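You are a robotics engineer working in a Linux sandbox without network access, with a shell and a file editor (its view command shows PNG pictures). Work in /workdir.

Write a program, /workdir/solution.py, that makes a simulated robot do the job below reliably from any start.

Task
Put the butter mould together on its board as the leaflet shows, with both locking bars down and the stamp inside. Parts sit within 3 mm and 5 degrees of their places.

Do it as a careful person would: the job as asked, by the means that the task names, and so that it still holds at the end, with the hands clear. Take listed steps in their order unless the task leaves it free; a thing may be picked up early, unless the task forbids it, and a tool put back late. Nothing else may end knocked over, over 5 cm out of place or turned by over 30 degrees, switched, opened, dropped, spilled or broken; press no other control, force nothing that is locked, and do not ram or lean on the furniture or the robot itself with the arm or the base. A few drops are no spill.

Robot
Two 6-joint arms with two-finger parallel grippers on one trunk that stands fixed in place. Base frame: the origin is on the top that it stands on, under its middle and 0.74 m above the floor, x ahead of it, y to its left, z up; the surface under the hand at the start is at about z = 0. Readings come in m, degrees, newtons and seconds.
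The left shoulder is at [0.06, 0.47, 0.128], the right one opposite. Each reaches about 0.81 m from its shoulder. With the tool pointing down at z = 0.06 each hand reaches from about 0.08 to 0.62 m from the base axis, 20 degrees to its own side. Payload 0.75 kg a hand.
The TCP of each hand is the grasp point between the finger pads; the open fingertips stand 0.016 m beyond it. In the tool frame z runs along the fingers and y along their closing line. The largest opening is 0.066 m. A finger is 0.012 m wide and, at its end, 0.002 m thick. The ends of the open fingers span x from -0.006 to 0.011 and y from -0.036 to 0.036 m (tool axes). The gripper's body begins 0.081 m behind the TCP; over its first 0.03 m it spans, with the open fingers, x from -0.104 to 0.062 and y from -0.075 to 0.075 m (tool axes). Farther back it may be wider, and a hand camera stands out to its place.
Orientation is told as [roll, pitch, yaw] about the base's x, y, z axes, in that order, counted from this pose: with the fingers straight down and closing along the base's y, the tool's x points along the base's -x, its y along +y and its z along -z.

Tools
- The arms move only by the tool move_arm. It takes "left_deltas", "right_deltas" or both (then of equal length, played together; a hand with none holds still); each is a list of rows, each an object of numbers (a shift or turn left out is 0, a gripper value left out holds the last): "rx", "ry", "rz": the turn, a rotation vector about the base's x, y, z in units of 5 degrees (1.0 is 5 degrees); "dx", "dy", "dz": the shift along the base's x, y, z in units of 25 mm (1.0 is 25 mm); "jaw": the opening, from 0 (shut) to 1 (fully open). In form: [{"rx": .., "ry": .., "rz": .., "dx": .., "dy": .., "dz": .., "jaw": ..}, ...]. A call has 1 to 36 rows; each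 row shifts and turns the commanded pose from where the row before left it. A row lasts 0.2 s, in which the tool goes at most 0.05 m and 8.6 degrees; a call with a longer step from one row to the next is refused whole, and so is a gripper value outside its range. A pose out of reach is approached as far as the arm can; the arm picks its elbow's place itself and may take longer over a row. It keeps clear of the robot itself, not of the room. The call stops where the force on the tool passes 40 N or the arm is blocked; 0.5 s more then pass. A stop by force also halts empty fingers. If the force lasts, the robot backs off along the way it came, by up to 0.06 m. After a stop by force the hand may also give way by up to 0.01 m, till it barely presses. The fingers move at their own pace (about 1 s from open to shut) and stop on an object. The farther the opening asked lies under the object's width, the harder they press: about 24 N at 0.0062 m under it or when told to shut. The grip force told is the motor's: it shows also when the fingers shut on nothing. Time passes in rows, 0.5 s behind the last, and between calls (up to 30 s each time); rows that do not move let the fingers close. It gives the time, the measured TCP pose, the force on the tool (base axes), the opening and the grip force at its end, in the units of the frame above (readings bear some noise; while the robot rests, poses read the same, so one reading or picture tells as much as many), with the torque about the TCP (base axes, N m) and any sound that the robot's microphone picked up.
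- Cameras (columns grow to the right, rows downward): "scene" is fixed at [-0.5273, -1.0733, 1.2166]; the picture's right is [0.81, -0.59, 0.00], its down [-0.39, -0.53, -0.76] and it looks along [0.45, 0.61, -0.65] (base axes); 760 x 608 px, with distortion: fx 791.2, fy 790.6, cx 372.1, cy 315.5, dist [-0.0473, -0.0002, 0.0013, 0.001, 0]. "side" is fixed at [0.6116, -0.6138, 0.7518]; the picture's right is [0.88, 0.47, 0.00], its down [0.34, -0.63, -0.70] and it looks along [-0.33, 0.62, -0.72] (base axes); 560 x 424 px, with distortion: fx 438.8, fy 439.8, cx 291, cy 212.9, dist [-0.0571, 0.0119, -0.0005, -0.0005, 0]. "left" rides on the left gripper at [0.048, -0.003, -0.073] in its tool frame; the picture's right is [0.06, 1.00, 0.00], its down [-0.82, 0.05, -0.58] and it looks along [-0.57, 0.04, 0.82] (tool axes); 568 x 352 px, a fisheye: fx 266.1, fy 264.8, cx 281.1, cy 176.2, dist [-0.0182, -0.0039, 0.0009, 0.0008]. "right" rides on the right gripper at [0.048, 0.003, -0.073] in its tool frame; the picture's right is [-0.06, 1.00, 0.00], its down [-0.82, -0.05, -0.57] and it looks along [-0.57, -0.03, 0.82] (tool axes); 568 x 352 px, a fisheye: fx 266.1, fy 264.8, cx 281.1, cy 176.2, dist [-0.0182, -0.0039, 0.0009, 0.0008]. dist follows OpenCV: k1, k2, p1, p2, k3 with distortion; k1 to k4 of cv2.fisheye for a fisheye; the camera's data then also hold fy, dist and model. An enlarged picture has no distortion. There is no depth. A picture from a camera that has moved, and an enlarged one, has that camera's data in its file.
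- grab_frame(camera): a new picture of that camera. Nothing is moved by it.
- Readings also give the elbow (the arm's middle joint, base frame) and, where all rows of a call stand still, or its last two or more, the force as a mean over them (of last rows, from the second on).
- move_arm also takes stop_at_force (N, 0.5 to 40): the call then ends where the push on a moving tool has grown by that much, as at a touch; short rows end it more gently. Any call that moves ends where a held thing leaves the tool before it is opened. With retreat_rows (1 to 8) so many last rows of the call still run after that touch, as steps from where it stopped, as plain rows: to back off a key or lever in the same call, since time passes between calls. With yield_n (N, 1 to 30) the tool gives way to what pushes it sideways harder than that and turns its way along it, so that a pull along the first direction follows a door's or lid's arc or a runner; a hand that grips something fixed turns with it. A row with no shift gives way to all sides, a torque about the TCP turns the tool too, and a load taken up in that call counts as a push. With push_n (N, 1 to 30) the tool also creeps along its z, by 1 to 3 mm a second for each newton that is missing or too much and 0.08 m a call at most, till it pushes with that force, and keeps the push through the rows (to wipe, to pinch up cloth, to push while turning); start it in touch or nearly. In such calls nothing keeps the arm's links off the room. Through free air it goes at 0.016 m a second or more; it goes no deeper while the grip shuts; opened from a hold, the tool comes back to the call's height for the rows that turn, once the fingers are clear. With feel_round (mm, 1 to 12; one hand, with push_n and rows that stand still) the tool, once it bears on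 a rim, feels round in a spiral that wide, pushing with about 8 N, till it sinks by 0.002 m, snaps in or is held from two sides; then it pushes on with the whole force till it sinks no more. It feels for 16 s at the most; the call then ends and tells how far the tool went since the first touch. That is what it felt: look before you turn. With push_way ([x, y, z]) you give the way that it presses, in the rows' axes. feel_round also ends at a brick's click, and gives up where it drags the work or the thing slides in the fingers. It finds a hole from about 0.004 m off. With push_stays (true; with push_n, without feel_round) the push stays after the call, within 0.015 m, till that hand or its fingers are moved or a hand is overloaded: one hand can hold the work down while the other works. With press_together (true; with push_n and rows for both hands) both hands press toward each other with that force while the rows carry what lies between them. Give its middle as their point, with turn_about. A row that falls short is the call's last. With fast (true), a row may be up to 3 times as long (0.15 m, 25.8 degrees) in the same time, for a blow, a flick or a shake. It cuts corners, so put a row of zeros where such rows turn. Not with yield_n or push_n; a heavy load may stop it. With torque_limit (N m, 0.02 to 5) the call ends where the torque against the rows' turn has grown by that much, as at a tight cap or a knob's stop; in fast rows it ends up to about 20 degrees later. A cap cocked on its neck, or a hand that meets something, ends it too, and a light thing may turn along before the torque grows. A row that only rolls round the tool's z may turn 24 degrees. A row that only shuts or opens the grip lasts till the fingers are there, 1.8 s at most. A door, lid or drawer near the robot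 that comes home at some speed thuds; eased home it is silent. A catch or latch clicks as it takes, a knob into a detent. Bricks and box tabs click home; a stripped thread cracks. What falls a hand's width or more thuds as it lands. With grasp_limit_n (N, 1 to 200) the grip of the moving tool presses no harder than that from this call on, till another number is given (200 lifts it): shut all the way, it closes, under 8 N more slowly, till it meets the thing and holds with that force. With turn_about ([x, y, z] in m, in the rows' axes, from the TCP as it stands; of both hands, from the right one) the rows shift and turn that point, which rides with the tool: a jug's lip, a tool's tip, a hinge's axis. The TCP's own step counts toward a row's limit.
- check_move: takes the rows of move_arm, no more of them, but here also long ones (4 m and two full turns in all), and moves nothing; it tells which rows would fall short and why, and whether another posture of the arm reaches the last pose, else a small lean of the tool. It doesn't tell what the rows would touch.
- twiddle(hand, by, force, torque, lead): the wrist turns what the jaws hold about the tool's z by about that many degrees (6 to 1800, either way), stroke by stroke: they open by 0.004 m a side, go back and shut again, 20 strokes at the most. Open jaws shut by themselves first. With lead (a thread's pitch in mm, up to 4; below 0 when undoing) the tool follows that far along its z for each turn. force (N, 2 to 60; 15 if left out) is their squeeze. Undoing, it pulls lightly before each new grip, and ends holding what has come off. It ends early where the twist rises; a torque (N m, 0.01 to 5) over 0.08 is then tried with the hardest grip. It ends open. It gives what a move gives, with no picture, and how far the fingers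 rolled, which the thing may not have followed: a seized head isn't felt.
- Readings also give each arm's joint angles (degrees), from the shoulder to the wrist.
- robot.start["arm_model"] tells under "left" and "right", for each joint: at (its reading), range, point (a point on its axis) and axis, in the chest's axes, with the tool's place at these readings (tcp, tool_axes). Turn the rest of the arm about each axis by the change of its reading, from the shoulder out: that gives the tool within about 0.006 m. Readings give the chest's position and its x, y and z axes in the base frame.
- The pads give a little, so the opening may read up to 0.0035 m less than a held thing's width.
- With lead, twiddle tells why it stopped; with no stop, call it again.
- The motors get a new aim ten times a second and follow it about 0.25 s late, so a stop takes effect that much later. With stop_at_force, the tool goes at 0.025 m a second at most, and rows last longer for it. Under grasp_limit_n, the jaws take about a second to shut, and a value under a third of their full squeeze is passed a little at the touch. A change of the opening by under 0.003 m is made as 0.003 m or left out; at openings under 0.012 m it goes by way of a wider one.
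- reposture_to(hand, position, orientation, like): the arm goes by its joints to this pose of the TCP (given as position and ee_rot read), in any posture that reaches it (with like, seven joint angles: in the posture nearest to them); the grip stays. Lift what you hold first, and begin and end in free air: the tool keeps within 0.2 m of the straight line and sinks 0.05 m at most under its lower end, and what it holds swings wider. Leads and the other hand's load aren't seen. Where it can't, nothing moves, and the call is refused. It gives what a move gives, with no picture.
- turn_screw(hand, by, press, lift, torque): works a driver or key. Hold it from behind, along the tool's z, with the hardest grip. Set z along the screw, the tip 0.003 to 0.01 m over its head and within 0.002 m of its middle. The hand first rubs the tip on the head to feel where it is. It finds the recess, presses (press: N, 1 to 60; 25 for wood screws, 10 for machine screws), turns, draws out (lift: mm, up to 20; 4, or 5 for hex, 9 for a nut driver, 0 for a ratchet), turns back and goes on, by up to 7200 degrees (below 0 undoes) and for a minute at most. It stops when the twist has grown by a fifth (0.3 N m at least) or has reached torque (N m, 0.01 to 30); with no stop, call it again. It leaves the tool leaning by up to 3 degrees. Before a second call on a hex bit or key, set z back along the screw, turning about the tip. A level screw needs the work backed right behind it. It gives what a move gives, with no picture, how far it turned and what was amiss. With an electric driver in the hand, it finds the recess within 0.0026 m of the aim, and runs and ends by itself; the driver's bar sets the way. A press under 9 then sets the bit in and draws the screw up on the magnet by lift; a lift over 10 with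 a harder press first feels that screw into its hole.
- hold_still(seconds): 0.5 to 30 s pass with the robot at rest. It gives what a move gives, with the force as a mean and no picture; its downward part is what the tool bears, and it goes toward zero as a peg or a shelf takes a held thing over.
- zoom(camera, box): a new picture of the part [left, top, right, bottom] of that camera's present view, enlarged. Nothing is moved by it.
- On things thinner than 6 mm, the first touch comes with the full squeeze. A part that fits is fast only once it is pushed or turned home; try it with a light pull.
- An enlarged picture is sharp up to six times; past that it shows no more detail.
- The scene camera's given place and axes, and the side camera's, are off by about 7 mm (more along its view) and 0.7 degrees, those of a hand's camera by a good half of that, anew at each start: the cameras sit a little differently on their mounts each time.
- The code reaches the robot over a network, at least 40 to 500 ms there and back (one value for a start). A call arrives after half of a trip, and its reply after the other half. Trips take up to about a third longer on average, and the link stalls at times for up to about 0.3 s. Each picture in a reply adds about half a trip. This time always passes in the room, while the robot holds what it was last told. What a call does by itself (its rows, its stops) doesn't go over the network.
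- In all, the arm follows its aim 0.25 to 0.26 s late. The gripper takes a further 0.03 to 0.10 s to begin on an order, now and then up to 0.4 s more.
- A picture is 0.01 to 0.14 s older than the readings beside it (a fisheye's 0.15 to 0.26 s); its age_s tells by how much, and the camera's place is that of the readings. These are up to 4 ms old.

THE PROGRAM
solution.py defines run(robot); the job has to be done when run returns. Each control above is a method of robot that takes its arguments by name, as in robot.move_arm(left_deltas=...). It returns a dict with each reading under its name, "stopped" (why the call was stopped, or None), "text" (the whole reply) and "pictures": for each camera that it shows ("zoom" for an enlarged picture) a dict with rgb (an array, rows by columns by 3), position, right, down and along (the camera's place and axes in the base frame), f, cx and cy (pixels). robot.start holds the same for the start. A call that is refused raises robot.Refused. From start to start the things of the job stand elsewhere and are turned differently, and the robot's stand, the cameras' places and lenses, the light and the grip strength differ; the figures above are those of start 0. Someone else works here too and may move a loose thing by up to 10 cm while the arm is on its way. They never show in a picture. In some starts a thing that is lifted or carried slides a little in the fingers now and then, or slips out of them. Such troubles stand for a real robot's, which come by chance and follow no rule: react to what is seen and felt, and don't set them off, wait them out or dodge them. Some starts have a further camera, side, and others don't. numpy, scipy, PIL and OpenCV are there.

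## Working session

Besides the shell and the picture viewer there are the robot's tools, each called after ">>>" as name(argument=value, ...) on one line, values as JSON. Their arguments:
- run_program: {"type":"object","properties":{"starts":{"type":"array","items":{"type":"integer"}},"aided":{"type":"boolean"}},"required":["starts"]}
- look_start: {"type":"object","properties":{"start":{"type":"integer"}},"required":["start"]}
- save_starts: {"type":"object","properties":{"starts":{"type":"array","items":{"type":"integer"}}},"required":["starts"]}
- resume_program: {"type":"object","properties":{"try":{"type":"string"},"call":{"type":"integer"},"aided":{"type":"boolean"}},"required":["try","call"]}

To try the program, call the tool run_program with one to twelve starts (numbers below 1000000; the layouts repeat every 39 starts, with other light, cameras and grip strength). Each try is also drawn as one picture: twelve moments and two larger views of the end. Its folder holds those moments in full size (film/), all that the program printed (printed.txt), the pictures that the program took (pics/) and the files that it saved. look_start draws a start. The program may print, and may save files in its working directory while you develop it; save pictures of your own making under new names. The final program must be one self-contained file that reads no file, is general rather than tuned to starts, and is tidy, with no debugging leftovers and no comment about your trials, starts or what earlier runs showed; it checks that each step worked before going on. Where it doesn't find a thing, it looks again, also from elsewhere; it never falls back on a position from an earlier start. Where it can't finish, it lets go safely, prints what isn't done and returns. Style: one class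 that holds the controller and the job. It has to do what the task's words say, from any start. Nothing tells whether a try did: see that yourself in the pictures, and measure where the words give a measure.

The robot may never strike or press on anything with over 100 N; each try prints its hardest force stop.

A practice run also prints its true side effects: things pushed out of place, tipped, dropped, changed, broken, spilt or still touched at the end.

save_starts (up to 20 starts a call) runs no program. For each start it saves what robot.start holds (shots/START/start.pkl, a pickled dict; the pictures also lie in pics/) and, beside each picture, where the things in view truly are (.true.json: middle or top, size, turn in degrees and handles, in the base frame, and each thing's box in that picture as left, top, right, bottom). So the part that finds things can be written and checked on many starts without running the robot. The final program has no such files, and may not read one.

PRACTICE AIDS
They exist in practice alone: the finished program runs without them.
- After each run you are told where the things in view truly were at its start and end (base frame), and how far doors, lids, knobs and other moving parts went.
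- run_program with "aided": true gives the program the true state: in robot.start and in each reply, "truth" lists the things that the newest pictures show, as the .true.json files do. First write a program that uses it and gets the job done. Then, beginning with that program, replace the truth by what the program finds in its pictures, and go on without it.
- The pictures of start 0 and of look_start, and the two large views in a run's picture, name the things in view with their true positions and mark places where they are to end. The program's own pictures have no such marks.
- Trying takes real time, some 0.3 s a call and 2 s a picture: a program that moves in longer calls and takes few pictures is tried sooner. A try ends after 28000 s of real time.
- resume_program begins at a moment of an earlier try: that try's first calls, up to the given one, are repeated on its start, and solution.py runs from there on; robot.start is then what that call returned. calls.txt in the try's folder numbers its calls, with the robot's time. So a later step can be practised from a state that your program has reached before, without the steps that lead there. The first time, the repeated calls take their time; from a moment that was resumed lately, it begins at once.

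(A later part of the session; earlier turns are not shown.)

>>> run_program(starts=[201,202,205,206,207,208,211,212,213,214,215,216])

```text
start 201: the program ran to its end; ended at 937 s after 691 calls; force stops 0; side effects: none; picture: runs/033_start201/film.png
truly, at the start (base frame, m): mould board middle [0.182, 0.068, 0.011], turned -70.0 degrees; grooved mould side middle [0.427, 0.003, 0.03], turned -60.0 degrees; mould end middle [0.165, -0.199, 0.026], turned -121.0 degrees; notched locking bar middle [0.251, -0.38, 0.014], turned 117.0 degrees; grooved mould side middle [0.131, 0.284, 0.03], turned 7.0 degrees; mould end middle [0.256, -0.218, 0.026], turned -63.0 degrees; notched locking bar middle [0.33, -0.232, 0.014], turned -169.0 degrees; butter stamp middle [0.388, 0.257, 0.042], turned -135.0 degrees; mould leaflet middle [0.613, 0.035, 0.133], turned -94.0 degrees
truly, at the end (base frame, m): mould board middle [0.181, 0.071, 0.011], turned -70.0 degrees; grooved mould side middle [0.216, 0.085, 0.044], turned 110.0 degrees; mould end middle [0.2, 0.019, 0.048], turned 110.0 degrees; notched locking bar middle [0.151, 0.15, 0.07], turned -70.0 degrees; grooved mould side middle [0.144, 0.059, 0.044], turned -70.0 degrees; mould end middle [0.161, 0.124, 0.048], turned -70.0 degrees; notched locking bar middle [0.208, -0.006, 0.07], turned 110.0 degrees; butter stamp middle [0.179, 0.072, 0.064], turned 109.0 degrees
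Looking again: the side slipped out of the fingers.
Looking again: the end slipped out of the fingers.
Looking again: the bar slipped out of the fingers.
Looking again: the bar is not where it was.
The mould is put together.

start 202: the program ran to its end; ended at 1807 s after 758 calls; force stops 0; side effects: none; picture: runs/033_start202/film.png
truly, at the start (base frame, m): mould board middle [0.162, 0.08, 0.011], turned -89.0 degrees; grooved mould side middle [-0.127, 0.076, 0.03], turned 54.0 degrees; mould end middle [0.045, -0.119, 0.026], turned -65.0 degrees; notched locking bar middle [0.225, -0.379, 0.014], turned 25.0 degrees; grooved mould side middle [0.279, 0.2, 0.03], turned -83.0 degrees; mould end middle [-0.044, -0.269, 0.026], turned -77.0 degrees; notched locking bar middle [0.193, -0.148, 0.014], turned 16.0 degrees; butter stamp middle [0.009, 0.218, 0.042], turned -102.0 degrees; mould leaflet middle [0.439, -0.018, 0.133], turned -89.0 degrees
truly, at the end (base frame, m): mould board middle [0.161, 0.081, 0.011], turned -89.0 degrees; grooved mould side middle [0.199, 0.081, 0.044], turned 91.0 degrees; mould end middle [0.163, 0.137, 0.028], turned -80.0 degrees; notched locking bar middle [0.225, -0.379, 0.014], turned 25.0 degrees; grooved mould side middle [0.123, 0.079, 0.044], turned -88.0 degrees; mould end middle [0.163, 0.024, 0.048], turned 91.0 degrees; notched locking bar middle [0.193, -0.148, 0.014], turned 16.0 degrees; butter stamp middle [0.009, 0.218, 0.042], turned -102.0 degrees
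Looking again: the side slipped out of the fingers.
Looking again: the side slipped out of the fingers.
Looking again: the end slipped out of the fingers.
Looking again: the end is not where it was.
Looking again: the end is not where it was.
Looking again: the end is not where it was.
Looking again: the end is not where it was.
Looking again: the end is not where it was.
Looking again: the end is not where it was.
Looking again: the end is not where it was.
Looking again: the end is not where it was.
Looking again: the end is not where it was.
Looking again: the end is not where it was.
Looking again: the end is not where it was.
Looking again: the end is not where it was.
Looking again: the end is not where it was.
Looking again: the end is not where it was.
Looking again: the end is not where it was.
Giving up: too many setbacks. Not in place: end, bar, bar, stamp.

start 205: the program ran to its end; ended at 1145 s after 754 calls; force stops 0; side effects: mould side1 was dropped, not set down; picture: runs/033_start205/film.png
truly, at the start (base frame, m): mould board middle [0.361, -0.025, 0.011], turned 84.0 degrees; grooved mould side middle [0.117, 0.227, 0.03], turned -132.0 degrees; mould end middle [0.203, -0.143, 0.026], turned -98.0 degrees; notched locking bar middle [0.144, 0.017, 0.014], turned 162.0 degrees; grooved mould side middle [0.281, 0.26, 0.03], turned 71.0 degrees; mould end middle [0.268, -0.252, 0.026], turned -79.0 degrees; notched locking bar middle [0.442, -0.27, 0.014], turned -85.0 degrees; butter stamp middle [0.479, 0.33, 0.042], turned -66.0 degrees; mould leaflet middle [0.564, 0.0, 0.133], turned -87.0 degrees
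truly, at the end (base frame, m): mould board middle [0.36, -0.026, 0.011], turned 84.0 degrees; grooved mould side middle [0.323, -0.022, 0.044], turned -96.0 degrees; mould end middle [0.367, 0.03, 0.048], turned -96.0 degrees; notched locking bar middle [0.37, 0.057, 0.07], turned -96.0 degrees; grooved mould side middle [0.398, -0.03, 0.044], turned 84.0 degrees; mould end middle [0.354, -0.081, 0.048], turned -96.0 degrees; notched locking bar middle [0.352, -0.109, 0.07], turned -96.0 degrees; butter stamp middle [0.361, -0.026, 0.064], turned -96.0 degrees
Looking again: the side slipped out of the fingers.
Looking again: the side slipped out of the fingers.
Looking again: the side slipped out of the fingers.
Looking again: the side slipped out of the fingers.
Looking again: the side is not where it was.
Looking again: the bar slipped out of the fingers.
The mould is put together.

start 206: the program ran to its end; ended at 1023 s after 629 calls; force stops 0; side effects: mould side1 was dropped, not set down; picture: runs/033_start206/film.png
truly, at the start (base frame, m): mould board middle [0.293, 0.048, 0.011], turned -86.0 degrees; grooved mould side middle [0.37, 0.433, 0.03], turned 13.0 degrees; mould end middle [0.163, -0.197, 0.026], turned -84.0 degrees; notched locking bar middle [0.411, -0.082, 0.014], turned 14.0 degrees; grooved mould side middle [0.442, 0.164, 0.03], turned 67.0 degrees; mould end middle [0.286, -0.169, 0.026], turned -89.0 degrees; notched locking bar middle [0.337, -0.256, 0.014], turned 7.0 degrees; butter stamp middle [0.088, 0.285, 0.042], turned 102.0 degrees; mould leaflet middle [0.622, -0.013, 0.133], turned -89.0 degrees
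truly, at the end (base frame, m): mould board middle [0.293, 0.049, 0.011], turned -86.0 degrees; grooved mould side middle [0.255, 0.046, 0.044], turned -86.0 degrees; mould end middle [0.289, 0.105, 0.048], turned 94.0 degrees; notched locking bar middle [0.3, -0.033, 0.07], turned -86.0 degrees; grooved mould side middle [0.332, 0.052, 0.044], turned 94.0 degrees; mould end middle [0.297, -0.007, 0.048], turned -85.0 degrees; notched locking bar middle [0.288, 0.132, 0.07], turned -86.0 degrees; butter stamp middle [0.294, 0.05, 0.064], turned 94.0 degrees
Looking again: the side slipped out of the fingers.
Looking again: the side slipped out of the fingers.
Looking again: the side slipped out of the fingers.
The mould is put together.

start 207: the program ran to its end; ended at 983 s after 687 calls; force stops 0; side effects: mould side1 was dropped, not set down; picture: runs/033_start207/film.png
truly, at the start (base frame, m): mould board middle [0.253, 0.022, 0.011], turned 152.0 degrees; grooved mould side middle [0.185, 0.225, 0.03], turned -168.0 degrees; mould end middle [0.128, -0.18, 0.026], turned -54.0 degrees; notched locking bar middle [0.426, 0.033, 0.014], turned 2.0 degrees; grooved mould side middle [0.332, 0.36, 0.03], turned 99.0 degrees; mould end middle [0.225, -0.299, 0.026], turned -110.0 degrees; notched locking bar middle [0.325, -0.185, 0.014], turned -13.0 degrees; butter stamp middle [0.436, 0.206, 0.042], turned 146.0 degrees; mould leaflet middle [0.622, 0.003, 0.133], turned -88.0 degrees
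truly, at the end (base frame, m): mould board middle [0.252, 0.023, 0.011], turned 152.0 degrees; grooved mould side middle [0.27, 0.057, 0.044], turned 152.0 degrees; mould end middle [0.202, 0.05, 0.048], turned 152.0 degrees; notched locking bar middle [0.178, 0.062, 0.07], turned -28.0 degrees; grooved mould side middle [0.234, -0.01, 0.044], turned -28.0 degrees; mould end middle [0.301, -0.003, 0.048], turned -28.0 degrees; notched locking bar middle [0.324, -0.016, 0.07], turned -28.0 degrees; butter stamp middle [0.251, 0.025, 0.064], turned 152.0 degrees
Looking again: the side slipped out of the fingers.
Looking again: the side is not where it was.
Looking again: the side slipped out of the fingers.
Looking again: the side slipped out of the fingers.
The mould is put together.

start 208: the program ran to its end; ended at 1132 s after 849 calls; force stops 0; side effects: none; picture: runs/033_start208/film.png
truly, at the start (base frame, m): mould board middle [0.277, 0.032, 0.011], turned 172.0 degrees; grooved mould side middle [0.256, 0.458, 0.03], turned -64.0 degrees; mould end middle [0.256, -0.112, 0.026], turned -111.0 degrees; notched locking bar middle [0.38, -0.141, 0.014], turned 109.0 degrees; grooved mould side middle [0.243, 0.217, 0.03], turned 16.0 degrees; mould end middle [0.151, -0.098, 0.026], turned -97.0 degrees; notched locking bar middle [0.117, -0.321, 0.014], turned 108.0 degrees; butter stamp middle [0.501, 0.283, 0.042], turned 135.0 degrees; mould leaflet middle [0.578, -0.048, 0.133], turned -84.0 degrees
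truly, at the end (base frame, m): mould board middle [0.264, 0.035, 0.011], turned 170.0 degrees; grooved mould side middle [0.257, -0.002, 0.044], turned -10.0 degrees; mould end middle [0.319, 0.026, 0.048], turned -10.0 degrees; notched locking bar middle [0.182, 0.05, 0.07], turned 170.0 degrees; grooved mould side middle [0.27, 0.073, 0.044], turned 170.0 degrees; mould end middle [0.208, 0.046, 0.048], turned -10.0 degrees; notched locking bar middle [0.345, 0.021, 0.07], turned -10.0 degrees; butter stamp middle [0.263, 0.036, 0.064], turned -10.0 degrees
Looking again: the end slipped out of the fingers.
Looking again: the end slipped out of the fingers.
Looking again: the end slipped out of the fingers.
Looking again: the end slipped out of the fingers.
Looking again: the bar slipped out of the fingers.
Looking again: the bar is not where it was.
Looking again: the bar slipped out of the fingers.
Looking again: the bar slipped out of the fingers.
The mould is put together.

start 211: the program ran to its end; ended at 2481 s after 1422 calls; force stops 0; side effects: mould side1 was dropped, not set down; picture: runs/033_start211/film.png
truly, at the start (base frame, m): mould board middle [0.435, 0.142, 0.011], turned -91.0 degrees; grooved mould side middle [0.222, 0.39, 0.03], turned 88.0 degrees; mould end middle [0.223, -0.157, 0.026], turned -112.0 degrees; notched locking bar middle [0.27, -0.012, 0.014], turned 127.0 degrees; grooved mould side middle [0.148, 0.071, 0.03], turned -77.0 degrees; mould end middle [0.358, -0.208, 0.026], turned -78.0 degrees; notched locking bar middle [0.38, -0.332, 0.014], turned -78.0 degrees; butter stamp middle [0.333, 0.377, 0.042], turned 78.0 degrees; mould leaflet middle [0.63, -0.009, 0.133], turned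 -91.0 degrees
truly, at the end (base frame, m): mould board middle [0.435, 0.142, 0.011], turned -91.0 degrees; grooved mould side middle [0.473, 0.141, 0.044], turned 89.0 degrees; mould end middle [0.436, 0.198, 0.048], turned 89.0 degrees; notched locking bar middle [0.437, 0.225, 0.07], turned -91.0 degrees; grooved mould side middle [0.397, 0.142, 0.044], turned -91.0 degrees; mould end middle [0.434, 0.086, 0.048], turned -91.0 degrees; notched locking bar middle [0.433, 0.059, 0.07], turned 89.0 degrees; butter stamp middle [0.436, 0.142, 0.064], turned 89.0 degrees
Looking again: the side slipped out of the fingers.
Looking again: the side slipped out of the fingers.
Looking again: the side slipped out of the fingers.
Looking again: the side is the other way round.
Looking again: the side slipped out of the fingers.
Looking again: the side slipped out of the fingers.
Looking again: the side is not where it was.
Looking again: the end is not where it was.
Looking again: the end slipped out of the fingers.
Looking again: the end slipped out of the fingers.
Looking again: the end slipped out of the fingers.
Looking again: the end slipped out of the fingers.
Looking again: the end slipped out of the fingers.
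Looking again: the end slipped out of the fingers.
Looking again: the bar is not where it was.
The mould is put together.

start 212: the program ran to its end; ended at 893 s after 709 calls; force stops 0; side effects: none; picture: runs/033_start212/film.png
truly, at the start (base frame, m): mould board middle [0.233, 0.021, 0.011], turned -15.0 degrees; grooved mould side middle [0.325, 0.32, 0.03], turned -106.0 degrees; mould end middle [0.238, -0.156, 0.026], turned -89.0 degrees; notched locking bar middle [0.33, -0.263, 0.014], turned -165.0 degrees; grooved mould side middle [0.186, 0.233, 0.03], turned -111.0 degrees; mould end middle [0.16, -0.214, 0.026], turned -101.0 degrees; notched locking bar middle [0.455, 0.0, 0.014], turned -151.0 degrees; butter stamp middle [0.489, 0.262, 0.042], turned 164.0 degrees; mould leaflet middle [0.632, -0.082, 0.133], turned -94.0 degrees
truly, at the end (base frame, m): mould board middle [0.231, 0.02, 0.011], turned -15.0 degrees; grooved mould side middle [0.241, 0.057, 0.044], turned 165.0 degrees; mould end middle [0.285, 0.006, 0.048], turned 165.0 degrees; notched locking bar middle [0.151, 0.042, 0.07], turned 165.0 degrees; grooved mould side middle [0.221, -0.016, 0.044], turned -15.0 degrees; mould end middle [0.177, 0.035, 0.048], turned -15.0 degrees; notched locking bar middle [0.311, -0.001, 0.07], turned 165.0 degrees; butter stamp middle [0.231, 0.021, 0.064], turned 165.0 degrees
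Looking again: the side slipped out of the fingers.
Looking again: the end slipped out of the fingers.
Looking again: the end slipped out of the fingers.
Looking again: the end slipped out of the fingers.
Looking again: the end slipped out of the fingers.
The mould is put together.

start 213: the program ran to its end; ended at 993 s after 658 calls; force stops 0; side effects: none; picture: runs/033_start213/film.png
truly, at the start (base frame, m): mould board middle [0.215, -0.025, 0.011], turned -59.0 degrees; grooved mould side middle [0.337, 0.203, 0.03], turned 159.0 degrees; mould end middle [0.238, -0.203, 0.026], turned -112.0 degrees; notched locking bar middle [0.414, 0.027, 0.014], turned 67.0 degrees; grooved mould side middle [0.148, 0.257, 0.03], turned 74.0 degrees; mould end middle [0.159, -0.269, 0.026], turned -97.0 degrees; notched locking bar middle [0.43, -0.288, 0.014], turned -152.0 degrees; butter stamp middle [0.51, 0.331, 0.042], turned 175.0 degrees; mould leaflet middle [0.62, -0.079, 0.133], turned -86.0 degrees
truly, at the end (base frame, m): mould board middle [0.215, -0.024, 0.011], turned -60.0 degrees; grooved mould side middle [0.247, -0.004, 0.044], turned 120.0 degrees; mould end middle [0.186, 0.025, 0.048], turned -59.0 degrees; notched locking bar middle [0.172, 0.048, 0.07], turned -60.0 degrees; grooved mould side middle [0.182, -0.043, 0.044], turned -60.0 degrees; mould end middle [0.243, -0.072, 0.048], turned -60.0 degrees; notched locking bar middle [0.256, -0.096, 0.07], turned -60.0 degrees; butter stamp middle [0.214, -0.023, 0.064], turned 121.0 degrees
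Looking again: the end slipped out of the fingers.
Looking again: the end slipped out of the fingers.
Looking again: the end slipped out of the fingers.
The mould is put together.

start 214: the program ran to its end; ended at 1971 s after 953 calls; force stops 0; side effects: none; picture: runs/033_start214/film.png
truly, at the start (base frame, m): mould board middle [0.312, -0.012, 0.011], turned -2.0 degrees; grooved mould side middle [0.336, 0.237, 0.03], turned -78.0 degrees; mould end middle [0.111, -0.171, 0.026], turned -123.0 degrees; notched locking bar middle [0.202, -0.177, 0.014], turned 24.0 degrees; grooved mould side middle [0.146, 0.211, 0.03], turned 79.0 degrees; mould end middle [0.223, -0.3, 0.026], turned -77.0 degrees; notched locking bar middle [0.396, -0.358, 0.014], turned -145.0 degrees; butter stamp middle [0.474, 0.164, 0.042], turned -153.0 degrees; mould leaflet middle [0.618, -0.157, 0.133], turned -99.0 degrees
truly, at the end (base frame, m): mould board middle [0.309, -0.012, 0.011], turned -2.0 degrees; grooved mould side middle [0.308, -0.05, 0.044], turned -2.0 degrees; mould end middle [0.365, -0.013, 0.048], turned 179.0 degrees; notched locking bar middle [0.226, -0.009, 0.07], turned -2.0 degrees; grooved mould side middle [0.31, 0.026, 0.044], turned 178.0 degrees; mould end middle [0.253, -0.009, 0.048], turned -2.0 degrees; notched locking bar middle [0.391, -0.014, 0.07], turned -2.0 degrees; butter stamp middle [0.309, -0.012, 0.064], turned 178.0 degrees
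Looking again: the side slipped out of the fingers.
Looking again: the side slipped out of the fingers.
Looking again: the side slipped out of the fingers.
Looking again: the side slipped out of the fingers.
Looking again: the side slipped out of the fingers.
The mould is put together.

start 215: the program ran to its end; ended at 857 s after 669 calls; force stops 1, the hardest at 49 N; side effects: none; picture: runs/033_start215/film.png
truly, at the start (base frame, m): mould board middle [0.29, 0.093, 0.011], turned -90.0 degrees; grooved mould side middle [0.313, 0.325, 0.03], turned 4.0 degrees; mould end middle [0.237, -0.076, 0.026], turned -57.0 degrees; notched locking bar middle [0.453, -0.073, 0.014], turned -28.0 degrees; grooved mould side middle [0.417, 0.16, 0.03], turned -107.0 degrees; mould end middle [0.28, -0.22, 0.026], turned -84.0 degrees; notched locking bar middle [0.413, -0.257, 0.014], turned 95.0 degrees; butter stamp middle [0.088, 0.156, 0.042], turned -78.0 degrees; mould leaflet middle [0.623, -0.06, 0.133], turned -87.0 degrees
truly, at the end (base frame, m): mould board middle [0.289, 0.095, 0.011], turned -89.0 degrees; grooved mould side middle [0.251, 0.095, 0.044], turned -89.0 degrees; mould end middle [0.29, 0.039, 0.048], turned 91.0 degrees; notched locking bar middle [0.288, 0.179, 0.07], turned -89.0 degrees; grooved mould side middle [0.327, 0.096, 0.044], turned 91.0 degrees; mould end middle [0.289, 0.151, 0.048], turned -89.0 degrees; notched locking bar middle [0.29, 0.013, 0.07], turned 91.0 degrees; butter stamp middle [0.288, 0.096, 0.064], turned -89.0 degrees
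Looking again: the side slipped out of the fingers.
Looking again: the end slipped out of the fingers.
Looking again: stopped in row 2 (right hand): the force on the tool passed its limit at 49 N (the readings are from after the stop); the commanded pose is now the measured one.
Looking again: the end slipped out of the fingers.
Looking again: the bar slipped out of the fingers.
Looking again: the bar slipped out of the fingers.
The mould is put together.

start 216: the program ran to its end; ended at 985 s after 746 calls; force stops 0; side effects: none; picture: runs/033_start216/film.png
truly, at the start (base frame, m): mould board middle [0.147, -0.053, 0.011], turned -85.0 degrees; grooved mould side middle [0.174, 0.189, 0.03], turned 13.0 degrees; mould end middle [0.081, -0.257, 0.026], turned -96.0 degrees; notched locking bar middle [0.325, -0.173, 0.014], turned -128.0 degrees; grooved mould side middle [0.296, 0.038, 0.03], turned 89.0 degrees; mould end middle [0.058, -0.316, 0.026], turned -81.0 degrees; notched locking bar middle [0.297, -0.301, 0.014], turned 109.0 degrees; butter stamp middle [0.213, 0.311, 0.042], turned 100.0 degrees; mould leaflet middle [0.537, -0.137, 0.133], turned -89.0 degrees
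truly, at the end (base frame, m): mould board middle [0.147, -0.054, 0.011], turned -85.0 degrees; grooved mould side middle [0.108, -0.058, 0.044], turned -85.0 degrees; mould end middle [0.151, -0.111, 0.048], turned -85.0 degrees; notched locking bar middle [0.14, 0.028, 0.07], turned -85.0 degrees; grooved mould side middle [0.184, -0.052, 0.044], turned 95.0 degrees; mould end middle [0.141, 0.001, 0.048], turned 95.0 degrees; notched locking bar middle [0.154, -0.138, 0.07], turned 95.0 degrees; butter stamp middle [0.146, -0.055, 0.064], turned 94.0 degrees
Looking again: the end slipped out of the fingers.
Looking again: the end is not where it was.
Looking again: the end is not where it was.
Looking again: the end is not where it was.
Looking again: the end is not where it was.
Looking again: the end is not where it was.
Looking again: the end slipped out of the fingers.
Looking again: the end slipped out of the fingers.
The mould is put together.
```

```bash
cd /workdir && f(){ grep -v "step\|  look\|WORK.*True\|RELEASE\|FORGET" runs/033_start$1/out.txt | sed 's/lost \[\] .*\( [a-z][a-z]([^)]*)\)$/..\1/' | cut -c1-175; }; echo 202; f 202 | sed -n '/DROP end/,$p' | head -12; grep -A3 "PLAN" runs/033_start202/out.txt | tail -5 | cut -c1-170;  echo 216; f 216 | sed -n '/DROP end/,$p' | head -22; echo 215; f 215 | grep -B4 -A3 STOPPED
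```

```text
202
 294  836 DROP end 22 28 board frame [ 53.  -9. 135.]
 294  836 SAY Looking again: the end slipped out of the fingers.
 306 1042 SCAN ssssllrrxxxx lost ['end'] bo(161,77,92) ba(225,-383,115) ba(193,-152,106) st(9,214,77)
 320 1136 SCAN ssssllrrxxxx .. en(142,125,131 up[ 0.76 -0.47  0.44])
 320 1172 PLAN end left lean 0>0 up [ 0.76 -0.47  0.44] [ -6. -14.  39.] from [0.142 0.125] to [0.202 0.125 0.037] DRAG
 325 1203 SAY Looking again: the end is not where it was.
 339 1308 SCAN llssssrrxxxx lost ['end'] bo(161,77,92) ba(224,-383,115) ba(193,-152,106) st(9,214,77)
 354 1440 SCAN ssssllrrxxxx .. en(108,76,101 up[ 0.34 -0.41  0.85])
 354 1450 PLAN end left lean 0>0 up [ 0.34 -0.41  0.85] [ 38. -13.  52.] from [0.108 0.076] to [0.053 0.172 0.049] DRAG
 358 1476 SAY Looking again: the end is not where it was.
 370 1557 SCAN llssssrrxxxx lost ['end'] bo(161,77,92) ba(225,-383,115) ba(193,-152,106) st(9,214,77)
 384 1659 SCAN ssssllrrxxxx .. en(105,92,56 up[-0.79  0.4  -0.46])
--
 748 3578 PLAN end left lean 23>32 up [-0.4   0.38  0.83] [ 0.  0. 38.] from [0.12  0.084] to [-0.228  0.076  0.   ] RELAY
 752 3614   look l 1 d [  0.50   2.92  -0.52 | -0.69   0.88   0.26]  bo0.97 si1.00 en0.33 ba0.96 st1.00 si0.94 en0.64
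 754 3617   look l 1 d [  0.26  -0.07  -0.11 |  0.04   0.07   0.03]  bo0.74 si1.00 en0.17 ba0.95 si0.96 en0.41
 754 3617 FORGET end [0.121 0.085 0.022]
216
 118  416 DROP end 5 10 board frame [147. -63. 122.]
 118  416 SAY Looking again: the end slipped out of the fingers.
 130  472 SCAN rrssssllxxxx .. en(82,-259,175 up[-0. -1.  0.])
 130  493 PLAN end right lean 0>0 up [-0.  0.  1.] [ 0.  0. 38.] from [ 0.058 -0.314] to [ 0.151 -0.107  0.022] 
 133  506 SAY Looking again: the end is not where it was.
 146  560 SCAN rrssssllxxxx .. en(54,-363,178 up[-0.  1. -0.])
 146  600 PLAN end right lean 0>0 up [-0. -1. -0.] [-28. -22.  26.] from [ 0.081 -0.259] to [ 0.138 -0.238  0.006] DRAG
 167  677 SCAN rrssssllxxxx .. en(139,-236,-5 up[0. 1. 0.])
 167  681 PLAN end right lean 20>20 up [-0.  1.  0.] [28. 21. 31.] from [ 0.054 -0.363] to [-0.049 -0.325  0.006] DRAG
 188  731 SCAN rrssssllxxxx .. en(-32,-330,-1 up[ 0. -1.  0.])
 188  751 PLAN end right lean 40>50 up [ 0.  1. -0.] [-30.   8.  26.] from [ 0.139 -0.237] to [0.368 0.14  0.035] RELAY
 220  807 SETDOWN [-1.    -0.013 -0.001] low 0.1 [-2.3 -1.3  5.2]
 225  822 PLAN end left lean 42>48 up [-1.  0. -0.] [ 0.  0. 38.] from [0.369 0.142] to [ 0.344 -0.024  0.   ] RELAY
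 267  890 SETDOWN [ 0.007 -0.004  1.   ] low -0.0 [-1.7  3.8  5.3]
 272  897 PLAN end right lean 0>0 up [-0. -0.  1.] [ 0.  0. 38.] from [ 0.347 -0.025] to [ 0.15  -0.106  0.022] 
 277  907 SAY Looking again: the end is not where it was.
 290  963 SCAN rrssssllxxxx .. en(348,-24,-7)
 290  966 PLAN end right lean 0>0 up [0. 0. 1.] [ 0.  0. 38.] from [ 0.348 -0.024] to [ 0.151 -0.106  0.022] 
 293  972 SAY Looking again: the end is not where it was.
 306 1029 SCAN rrssssllxxxx .. en(348,-24,-6)
 306 1030 PLAN end right lean 0>0 up [0. 0. 1.] [ 0.  0. 38.] from [ 0.348 -0.024] to [ 0.152 -0.106  0.022] 
 309 1035 SAY Looking again: the end is not where it was.
215
 179  715 SAY Looking again: the end slipped out of the fingers.
 191  762 SCAN ssssllrrxxxx .. en(202,-153,97 up[ 0. -1. -0.])
 191  766 PLAN end right lean 8>8 up [ 0. -0.  1.] [ 0.  0. 38.] from [ 0.238 -0.077] to [0.29  0.038 0.022] 
 245  922 PLAN end right lean 40>50 up [-0. -1.  0.] [-30.  -8.  26.] from [ 0.201 -0.153] to [ 0.068 -0.26   0.034] RELAY
 259  947   STOPPED stopped in row 2 (right hand): the force on the tool passed its limit at 49 N (the readings are from after the stop); the commanded pose is now the measure
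 259  947 SAY Looking again: stopped in row 2 (right hand): the force on the tool passed its limit at 49 N (the readings are from after the stop); the commanded pose is now th
 272 1002 SCAN rrssssllxxxx .. en(201,-153,97 up[ 0. -1.  0.])
 272 1033 PLAN end right lean 40>50 up [ 0. -1.  0.] [30. -8. 26.] from [ 0.201 -0.153] to [ 0.224 -0.168  0.034] RELAY
--
 344 1227 PLAN end right lean 8>8 up [ 0. -0.  1.] [ 0.  0. 38.] from [ 0.392 -0.018] to [ 0.136 -0.024  0.   ] RELAY
 372 1285 SETDOWN [-0.001  0.     1.   ] low 0.6 [ 0.6 -0.5  5.3]
 377 1292 PLAN end left lean 0>0 up [0. 0. 1.] [ 0.  0. 38.] from [ 0.136 -0.023] to [0.289 0.15  0.022] 
 434 1390 PLAN bar right lean 8>8 up [-0.  0.  1.] [ 0.  0. 25.] from [ 0.413 -0.258] to [0.291 0.011 0.056] 
 444 1405   STOPPED the bar slipped out of the fingers stopped in row 6 (right hand): the held thing left the tool; the commanded pose is now the measured one
 444 1405 SAY Looking again: the bar slipped out of the fingers.
 458 1443 SCAN rrssssllxxxx .. ba(406,-258,6)
 458 1445 PLAN bar right lean 8>8 up [-0.  0.  1.] [ 0.  0. 25.] from [ 0.406 -0.258] to [0.29  0.011 0.056] 
 505 1522 PLAN bar right lean 8>8 up [ 0. -0.  1.] [ 0.  0. 25.] from [ 0.453 -0.075] to [ 0.148 -0.048  0.   ] RELAY
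 515 1537   STOPPED the bar slipped out of the fingers stopped in row 6 (right hand): the held thing left the tool; the commanded pose is now the measured one
 515 1537 SAY Looking again: the bar slipped out of the fingers.
 529 1580 SCAN rrssssllxxxx .. ba(450,-74,58)
 529 1583 PLAN bar right lean 8>8 up [-0. -0.  1.] [ 0.  0. 25.] from [ 0.45  -0.074] to [ 0.156 -0.064  0.   ] RELAY
```

```bash
cd /workdir && f(){ grep -v "step\|  look\|WORK.*True\|RELEASE\|FORGET\|SCAN" runs/033_start$1/out.txt | sed 's/Looking again: //' | cut -c1-150; }; echo 211; f 211; echo 214; f 214 | head -32
```

```text
211
  13  141 PLAN side left lean 0>0 up [-0.  0.  1.] [ 0.  0. 41.] from [0.148 0.072] to [0.397 0.143 0.014] 
  29  169 DROP side 6 15 board frame [-73. 202. 129.]
  29  169 SAY the side slipped out of the fingers.
  41  217 PLAN side left lean 0>0 up [ 0. -0.  1.] [ 0.  0. 41.] from [0.222 0.391] to [0.473 0.141 0.014] 
  53  241 DROP side 11 18 board frame [ 95.  33. 117.]
  53  241 SAY the side slipped out of the fingers.
  65  613 PLAN side right lean 26>64 up [-0. -1.  0.] [ 7. -8. 30.] from [0.189 0.089] to [ 0.08  -0.22   0.105] RELAY
  82  676 DROP side 29 35 board frame [-362.  340.  249.]
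  82  676 SAY the side slipped out of the fingers.
  94  787 PLAN side left lean 43>56 up [-0.   -0.89  0.46] [ 9. -7. 30.] from [0.356 0.317] to [0.196 0.22  0.105] RELAY
 101  808 SAY the side is the other way round.
 112  889 PLAN side left lean 37>64 up [-0.    0.88  0.47] [-7.  8. 30.] from [0.356 0.317] to [0.104 0.24  0.105] RELAY
 147  958 SETDOWN [-1.     0.001  0.004] low -1.5 [2.3 0.3 5. ]
 152  996 PLAN side right lean 66>24 up [-1. -0.  0.] [ 0.  0. 41.] from [0.103 0.24 ] to [0.172 0.04  0.   ] RELAY
 185 1079 SETDOWN [-0.     0.002  1.   ] low -1.2 [-1.5 -3.   3.8]
 190 1088 PLAN side left lean 0>0 up [-0. -0.  1.] [ 0.  0. 41.] from [0.171 0.041] to [0.472 0.141 0.014] 
 239 1198 PLAN side right lean 34>56 up [ 0. -1.  0.] [-9. -7. 30.] from [ 0.291 -0.207] to [ 0.248 -0.164  0.105] RELAY
 258 1235   STOPPED the side slipped out of the fingers stopped in row 6 (right hand): the held thing left the tool; the commanded pose is now the mea
 258 1235 SAY the side slipped out of the fingers.
 270 1303 PLAN side right lean 18>72 up [ 0. -1. -0.] [-5. -9. 30.] from [ 0.302 -0.209] to [ 0.428 -0.092  0.105] RELAY
 287 1340   STOPPED the side slipped out of the fingers stopped in row 6 (right hand): the held thing left the tool; the commanded pose is now the mea
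 287 1340 SAY the side slipped out of the fingers.
 299 1398 PLAN side right lean 18>72 up [ 0. -1. -0.] [-5. -9. 30.] from [ 0.306 -0.208] to [ 0.164 -0.176  0.105] RELAY
 338 1477 SETDOWN [-1.     0.011  0.001] low 0.6 [-1.2 -0.3  6.2]
 343 1490 PLAN side right lean 58>32 up [-1.  0. -0.] [-20.   0.  41.] from [ 0.164 -0.176] to [0.22 0.08 0.  ] RELAY
 348 1516 SAY the side is not where it was.
 360 1651 PLAN side right lean 36>56 up [-0.03 -0.99  0.14] [ 9. -7. 30.] from [ 0.288 -0.177] to [ 0.444 -0.088  0.105] RELAY
 392 1740 SETDOWN [1.    0.011 0.   ] low -0.8 [-2.3 -1.7  5.1]
 397 1755 PLAN side right lean 58>32 up [ 1. -0.  0.] [20.  0. 41.] from [ 0.445 -0.087] to [0.168 0.132 0.   ] RELAY
 434 1869 SETDOWN [-0.01   0.002  1.   ] low 0.3 [-0.8 -5.   4.2]
 439 1878 PLAN side left lean 0>0 up [0. 0. 1.] [ 0.  0. 41.] from [0.167 0.135] to [0.396 0.143 0.014] 
 482 1970 PLAN end right lean 0>0 up [0. 0. 1.] [ 0.  0. 38.] from [ 0.357 -0.205] to [0.144 0.032 0.   ] RELAY
 487 1979 SAY the end is not where it was.
 500 2021 PLAN end right lean 40>50 up [ 0. -1. -0.] [-30.  -8.  26.] from [ 0.302 -0.068] to [ 0.228 -0.208  0.034] RELAY
 536 2090 SETDOWN [-1.     0.003 -0.001] low -0.4 [1.8 0.7 6.2]
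 541 2107 PLAN end left lean 50>40 up [-1. -0. -0.] [ 0.  0. 38.] from [ 0.227 -0.208] to [0.084 0.228 0.   ] RELAY
 575 2177 SETDOWN [0.002 0.004 1.   ] low 0.1 [ 0.6 -0.8  8.5]
 580 2185 PLAN end left lean 0>0 up [-0.  0.  1.] [ 0.  0. 38.] from [0.084 0.23 ] to [0.435 0.197 0.022] 
 592 2203   STOPPED the end slipped out of the fingers stopped in row 8 (left hand): the held thing left the tool; the commanded pose is now the measu
 592 2203 SAY the end slipped out of the fingers.
 604 2231 PLAN end right lean 40>50 up [ 0.  1. -0.] [-30.   8.  26.] from [ 0.368 -0.23 ] to [ 0.156 -0.164  0.034] RELAY
 637 2298 SETDOWN [-1.    -0.003  0.004] low 0.1 [0.  1.6 4.3]
 642 2312 PLAN end right lean 42>48 up [-1.  0.  0.] [ 0.  0. 38.] from [ 0.156 -0.164] to [0.268 0.096 0.   ] RELAY
 661 2346   STOPPED the end slipped out of the fingers stopped in row 7 (right hand): the held thing left the tool; the commanded pose is now the meas
 661 2346 SAY the end slipped out of the fingers.
 673 2378 PLAN end left lean 40>50 up [-0.  1.  0.] [30.  8. 26.] from [0.185 0.165] to [0.072 0.208 0.034] RELAY
 705 2440 SETDOWN [ 1.    -0.002  0.004] low -0.2 [ 0.2 -0.7  9.1]
 710 2451 PLAN end left lean 50>40 up [ 1.  0. -0.] [20.  0. 38.] from [0.072 0.21 ] to [0.224 0.14  0.   ] RELAY
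 743 2516 SETDOWN [-0.01  0.    1.  ] low 0.2 [-0.1  1.8  6.3]
 748 2523 PLAN end left lean 0>0 up [0. 0. 1.] [ 0.  0. 38.] from [0.224 0.139] to [0.435 0.198 0.022] 
 801 2625 PLAN end right lean 40>50 up [ 0. -1. -0.] [-30.  -8.  26.] from [ 0.282 -0.124] to [ 0.144 -0.22   0.034] RELAY
 832 2683 SETDOWN [-1.    -0.003  0.002] low 0.4 [-0.4  0.4  4.4]
 837 2708 PLAN end right lean 42>48 up [-1.  0. -0.] [ 0.  0. 38.] from [ 0.143 -0.22 ] to [0.224 0.184 0.   ] RELAY
 852 2738   STOPPED the end slipped out of the fingers stopped in row 16 (right hand): the held thing left the tool; the commanded pose is now the mea
 852 2738 SAY the end slipped out of the fingers.
 864 2772 PLAN end right lean 40>50 up [-0.  1.  0.] [-30.   8.  26.] from [ 0.178 -0.243] to [ 0.212 -0.208  0.034] RELAY
 886 2811   STOPPED the end slipped out of the fingers stopped in row 7 (right hand): the held thing left the tool; the commanded pose is now the meas
 886 2811 SAY the end slipped out of the fingers.
 898 2851 PLAN end right lean 40>50 up [-0.  1.  0.] [-30.   8.  26.] from [ 0.174 -0.234] to [ 0.244 -0.184  0.034] RELAY
 928 2915 SETDOWN [-1.    -0.004 -0.001] low 0.1 [-2.7  0.9  6.2]
 933 2927 PLAN end right lean 34>56 up [-1. -0.  0.] [ 0.  0. 38.] from [ 0.244 -0.185] to [0.216 0.188 0.   ] RELAY
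 965 2993 SETDOWN [0.007 0.    1.   ] low -0.4 [-0.9 -2.3  3.7]
 970 3000 PLAN end left lean 8>8 up [0. 0. 1.] [ 0.  0. 38.] from [0.221 0.187] to [0.431 0.086 0.022] 
 984 3029   STOPPED the end slipped out of the fingers stopped in row 11 (left hand): the held thing left the tool; the commanded pose is now the meas
 984 3029 SAY the end slipped out of the fingers.
 996 3070 PLAN end left lean 0>0 up [ 0.  1. -0.] [28. 22. 26.] from [0.311 0.093] to [0.226 0.164 0.006] DRAG
1016 3145 PLAN end left lean 40>50 up [0. 1. 0.] [30.  8. 26.] from [0.233 0.158] to [0.168 0.216 0.034] RELAY
1033 3184   STOPPED the end slipped out of the fingers stopped in row 27 (left hand): the held thing left the tool; the commanded pose is now the meas
1033 3184 SAY the end slipped out of the fingers.
1045 3214 PLAN end left lean 40>50 up [ 0. -1.  0.] [-30.  -8.  26.] from [0.327 0.26 ] to [0.108 0.192 0.034] RELAY
1076 3281 SETDOWN [-1.     0.003  0.001] low 0.3 [-0.8  0.6  5.4]
1081 3302 PLAN end left lean 42>48 up [-1.  0. -0.] [ 0.  0. 38.] from [0.109 0.193] to [0.216 0.148 0.   ] RELAY
1115 3374 SETDOWN [ 0.015 -0.002  1.   ] low -0.8 [-1.9  2.4  9.5]
1120 3382 PLAN end left lean 8>8 up [-0. -0.  1.] [ 0.  0. 38.] from [0.216 0.151] to [0.433 0.087 0.022] 
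1172 3486 PLAN bar left lean 0>0 up [-0. -0.  1.] [ 0.  0. 25.] from [ 0.265 -0.004] to [0.436 0.226 0.056] 
1224 3608 PLAN bar right lean 0>0 up [0. 0. 1.] [ 0.  0. 25.] from [ 0.38  -0.332] to [ 0.176 -0.016  0.   ] RELAY
1254 3669 SETDOWN [0.    0.001 1.   ] low -1.0 [-0.2 -1.4  8.6]
1259 3678 PLAN bar left lean 8>8 up [-0.  0.  1.] [ 0.  0. 25.] from [ 0.175 -0.017] to [0.434 0.06  0.056] 
1266 3693 SAY the bar is not where it was.
1280 3723 PLAN bar left lean 16>16 up [-0.  0.  1.] [ 0.  0. 25.] from [ 0.102 -0.033] to [0.433 0.059 0.056] 
1362 3986 PLAN stamp left lean 0>0 up [ 0. -0.  1.] [ 0.  0. 73.] from [0.332 0.377] to [0.435 0.142 0.022] 
1419 4103 SAY The mould is put together.
1422 4107 END sim 2480.700 robot wall 2850.088
214
  13  134 PLAN side left lean 0>0 up [-0.  0.  1.] [ 0.  0. 41.] from [0.148 0.21 ] to [0.316 0.025 0.014] 
  27  158 DROP side 8 18 board frame [-111.  136.  120.]
  27  158 SAY the side slipped out of the fingers.
  39  204 PLAN side left lean 0>0 up [-0.  0.  1.] [ 0.  0. 41.] from [0.176 0.173] to [0.316 0.025 0.014] 
  51  228 DROP side 11 15 board frame [-18.  48. 122.]
  51  228 SAY the side slipped out of the fingers.
  63  284 PLAN side left lean 0>0 up [-0. -0.  1.] [ 0.  0. 41.] from [0.338 0.236] to [0.316 0.025 0.014] 
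  76  312 DROP side 13 18 board frame [ 13.  72. 125.]
  76  312 SAY the side slipped out of the fingers.
  88  676 PLAN side left lean 0>0 up [-0.  1.  0.] [-84.  24.  30.] from [0.318 0.076] to [0.337 0.184 0.008] DRAG
 314 2903 PLAN side left lean 0>0 up [ 0.  1. -0.] [-84.  24.  30.] from [0.372 0.166] to [0.391 0.274 0.024] DRAG
 336 3034 PLAN side left lean 0>0 up [0. 1. 0.] [84. 24. 30.] from [0.366 0.141] to [0.263 0.104 0.008] DRAG
 357 3147 PLAN side left lean 0>0 up [0. 1. 0.] [-84.  24.  30.] from [0.275 0.104] to [0.335 0.104 0.008] DRAG
 377 3214 PLAN side left lean 34>56 up [0. 1. 0.] [-9.  7. 30.] from [0.321 0.208] to [0.14  0.252 0.105] RELAY
 408 3284 SETDOWN [-1.    -0.001 -0.003] low 0.2 [1.2 0.8 3.7]
 413 3293 PLAN side right lean 50>40 up [-1. -0.  0.] [ 0.  0. 41.] from [0.141 0.253] to [ 0.34 -0.2   0.  ] RELAY
 449 3363 SETDOWN [0.005 0.003 1.   ] low -0.6 [-0.5 -1.4  4.1]
 454 3371 PLAN side right lean 0>0 up [-0. -0.  1.] [ 0.  0. 41.] from [ 0.34 -0.2 ] to [ 0.314 -0.052  0.014] 
 502 3471 PLAN side left lean 34>56 up [0. 1. 0.] [ 9.  7. 30.] from [0.325 0.107] to [0.084 0.228 0.105] RELAY
 520 3519   STOPPED the side slipped out of the fingers stopped in row 8 (left hand): the held thing left the tool; the commanded pose is now the meas
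 520 3519 SAY the side slipped out of the fingers.
 532 3552 PLAN side left lean 34>56 up [-0. -1. -0.] [ 9. -7. 30.] from [0.24 0.27] to [0.236 0.16  0.105] RELAY
 547 3599   STOPPED the side slipped out of the fingers stopped in row 28 (left hand): the held thing left the tool; the commanded pose is now the mea
 547 3599 SAY the side slipped out of the fingers.
 559 3712 PLAN side right lean 25>56 up [ 0.15 -0.99 -0.04] [ 9. -7. 30.] from [0.3   0.079] to [0.304 0.18  0.105] RELAY
 596 3821 SETDOWN [1.    0.002 0.002] low -0.4 [-0.4 -2.1  2.6]
 601 3839 PLAN side left lean 66>24 up [1. 0. 0.] [ 0.  0. 41.] from [0.302 0.18 ] to [0.316 0.224 0.   ] RELAY
 637 3931 SETDOWN [-0.01   0.004  1.   ] low -1.1 [-3.3  3.4 10.6]
 642 3939 PLAN side left lean 0>0 up [0. 0. 1.] [ 0.  0. 41.] from [0.314 0.227] to [0.313 0.025 0.014] 
 689 4019 PLAN end right lean 0>0 up [ 0. -0.  1.] [ 0.  0. 38.] from [ 0.226 -0.3  ] to [ 0.256 -0.011  0.022] 
 748 4129 PLAN end right lean 8>8 up [ 0. -0.  1.] [ 0.  0. 38.] from [ 0.114 -0.172] to [ 0.368 -0.016  0.022] 
 796 4211 PLAN bar right lean 0>0 up [-0.  0.  1.] [ 0.  0. 25.] from [ 0.206 -0.178] to [ 0.229 -0.01   0.056] 
```

```bash
cd /workdir; ls; wc -l src/*.py; cat build.py
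```

```text
a.txt
b.txt
build.py
dbg.py
e1.py
e2.py
e3.py
e4.py
ed.py
fit31.pkl
harness.py
lay.py
lay0.png
lay1.png
lib.py
m.png
m0.png
m1.png
m2.png
mc.py
mc1.pkl
mc1.txt
mc2.pkl
mc2.txt
mc3.py
meas.py
mont.py
old
p1.py
pics
pr.pkl
pr1.py
pr2.py
pr3.py
pr4.py
pr5.py
pr6.py
pr7.py
q1.py
q2.py
q3.py
q4.py
q5.py
q6.py
q7.py
q8.py
r5.sh
r6.sh
rp.py
rp2.py
runs
sag.py
shots
solution.py
src
src_013
src_022
src_029
src_032
st.sh
start0
stat1.py
sv.py
t1.py
t10.py
t11.py
t12.py
t13.py
t14.py
t15.py
t2.py
t3.py
t4.py
t5.py
t6.py
t7.py
t8.py
t9.py
tl.py
tl2.py
vis.py
vs.py
   197 src/a_head.py
    34 src/b_init.py
   255 src/c_vision.py
   258 src/d_motion.py
   116 src/dev.py
    46 src/dev_exp1.py
    18 src/dev_exp10.py
    15 src/dev_exp11.py
    66 src/dev_exp2.py
    13 src/dev_exp3.py
    20 src/dev_exp4.py
    23 src/dev_exp5.py
    51 src/dev_exp6.py
    17 src/dev_exp7.py
    20 src/dev_exp8.py
    23 src/dev_exp9.py
    96 src/e_look.py
   285 src/f_survey.py
   148 src/g_job.py
   256 src/h_act.py
  1957 total
import sys,glob,os
os.chdir('/workdir/src')
core=''.join(open(f).read() for f in sorted(glob.glob('[a-h]_*.py')))
a=sys.argv[1:]
if a and a[0]=='final':
    out=core+'\ndef run(robot):\n    MouldBuilder(robot).job()\n'
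else:
    exp=[x for x in a if x.endswith('.py')]
    out=core+open('dev.py').read().replace('#EXP',open(exp[0]).read() if exp else '')+'CHEAT=%s\n'%('cheat' in a)+''.join(x+'\n' for x in a if '=' in x)
compile(out,'solution.py','exec')
open('/workdir/'+('lib.py' if 'lib' in a else 'solution.py'),'w').write(out)
```

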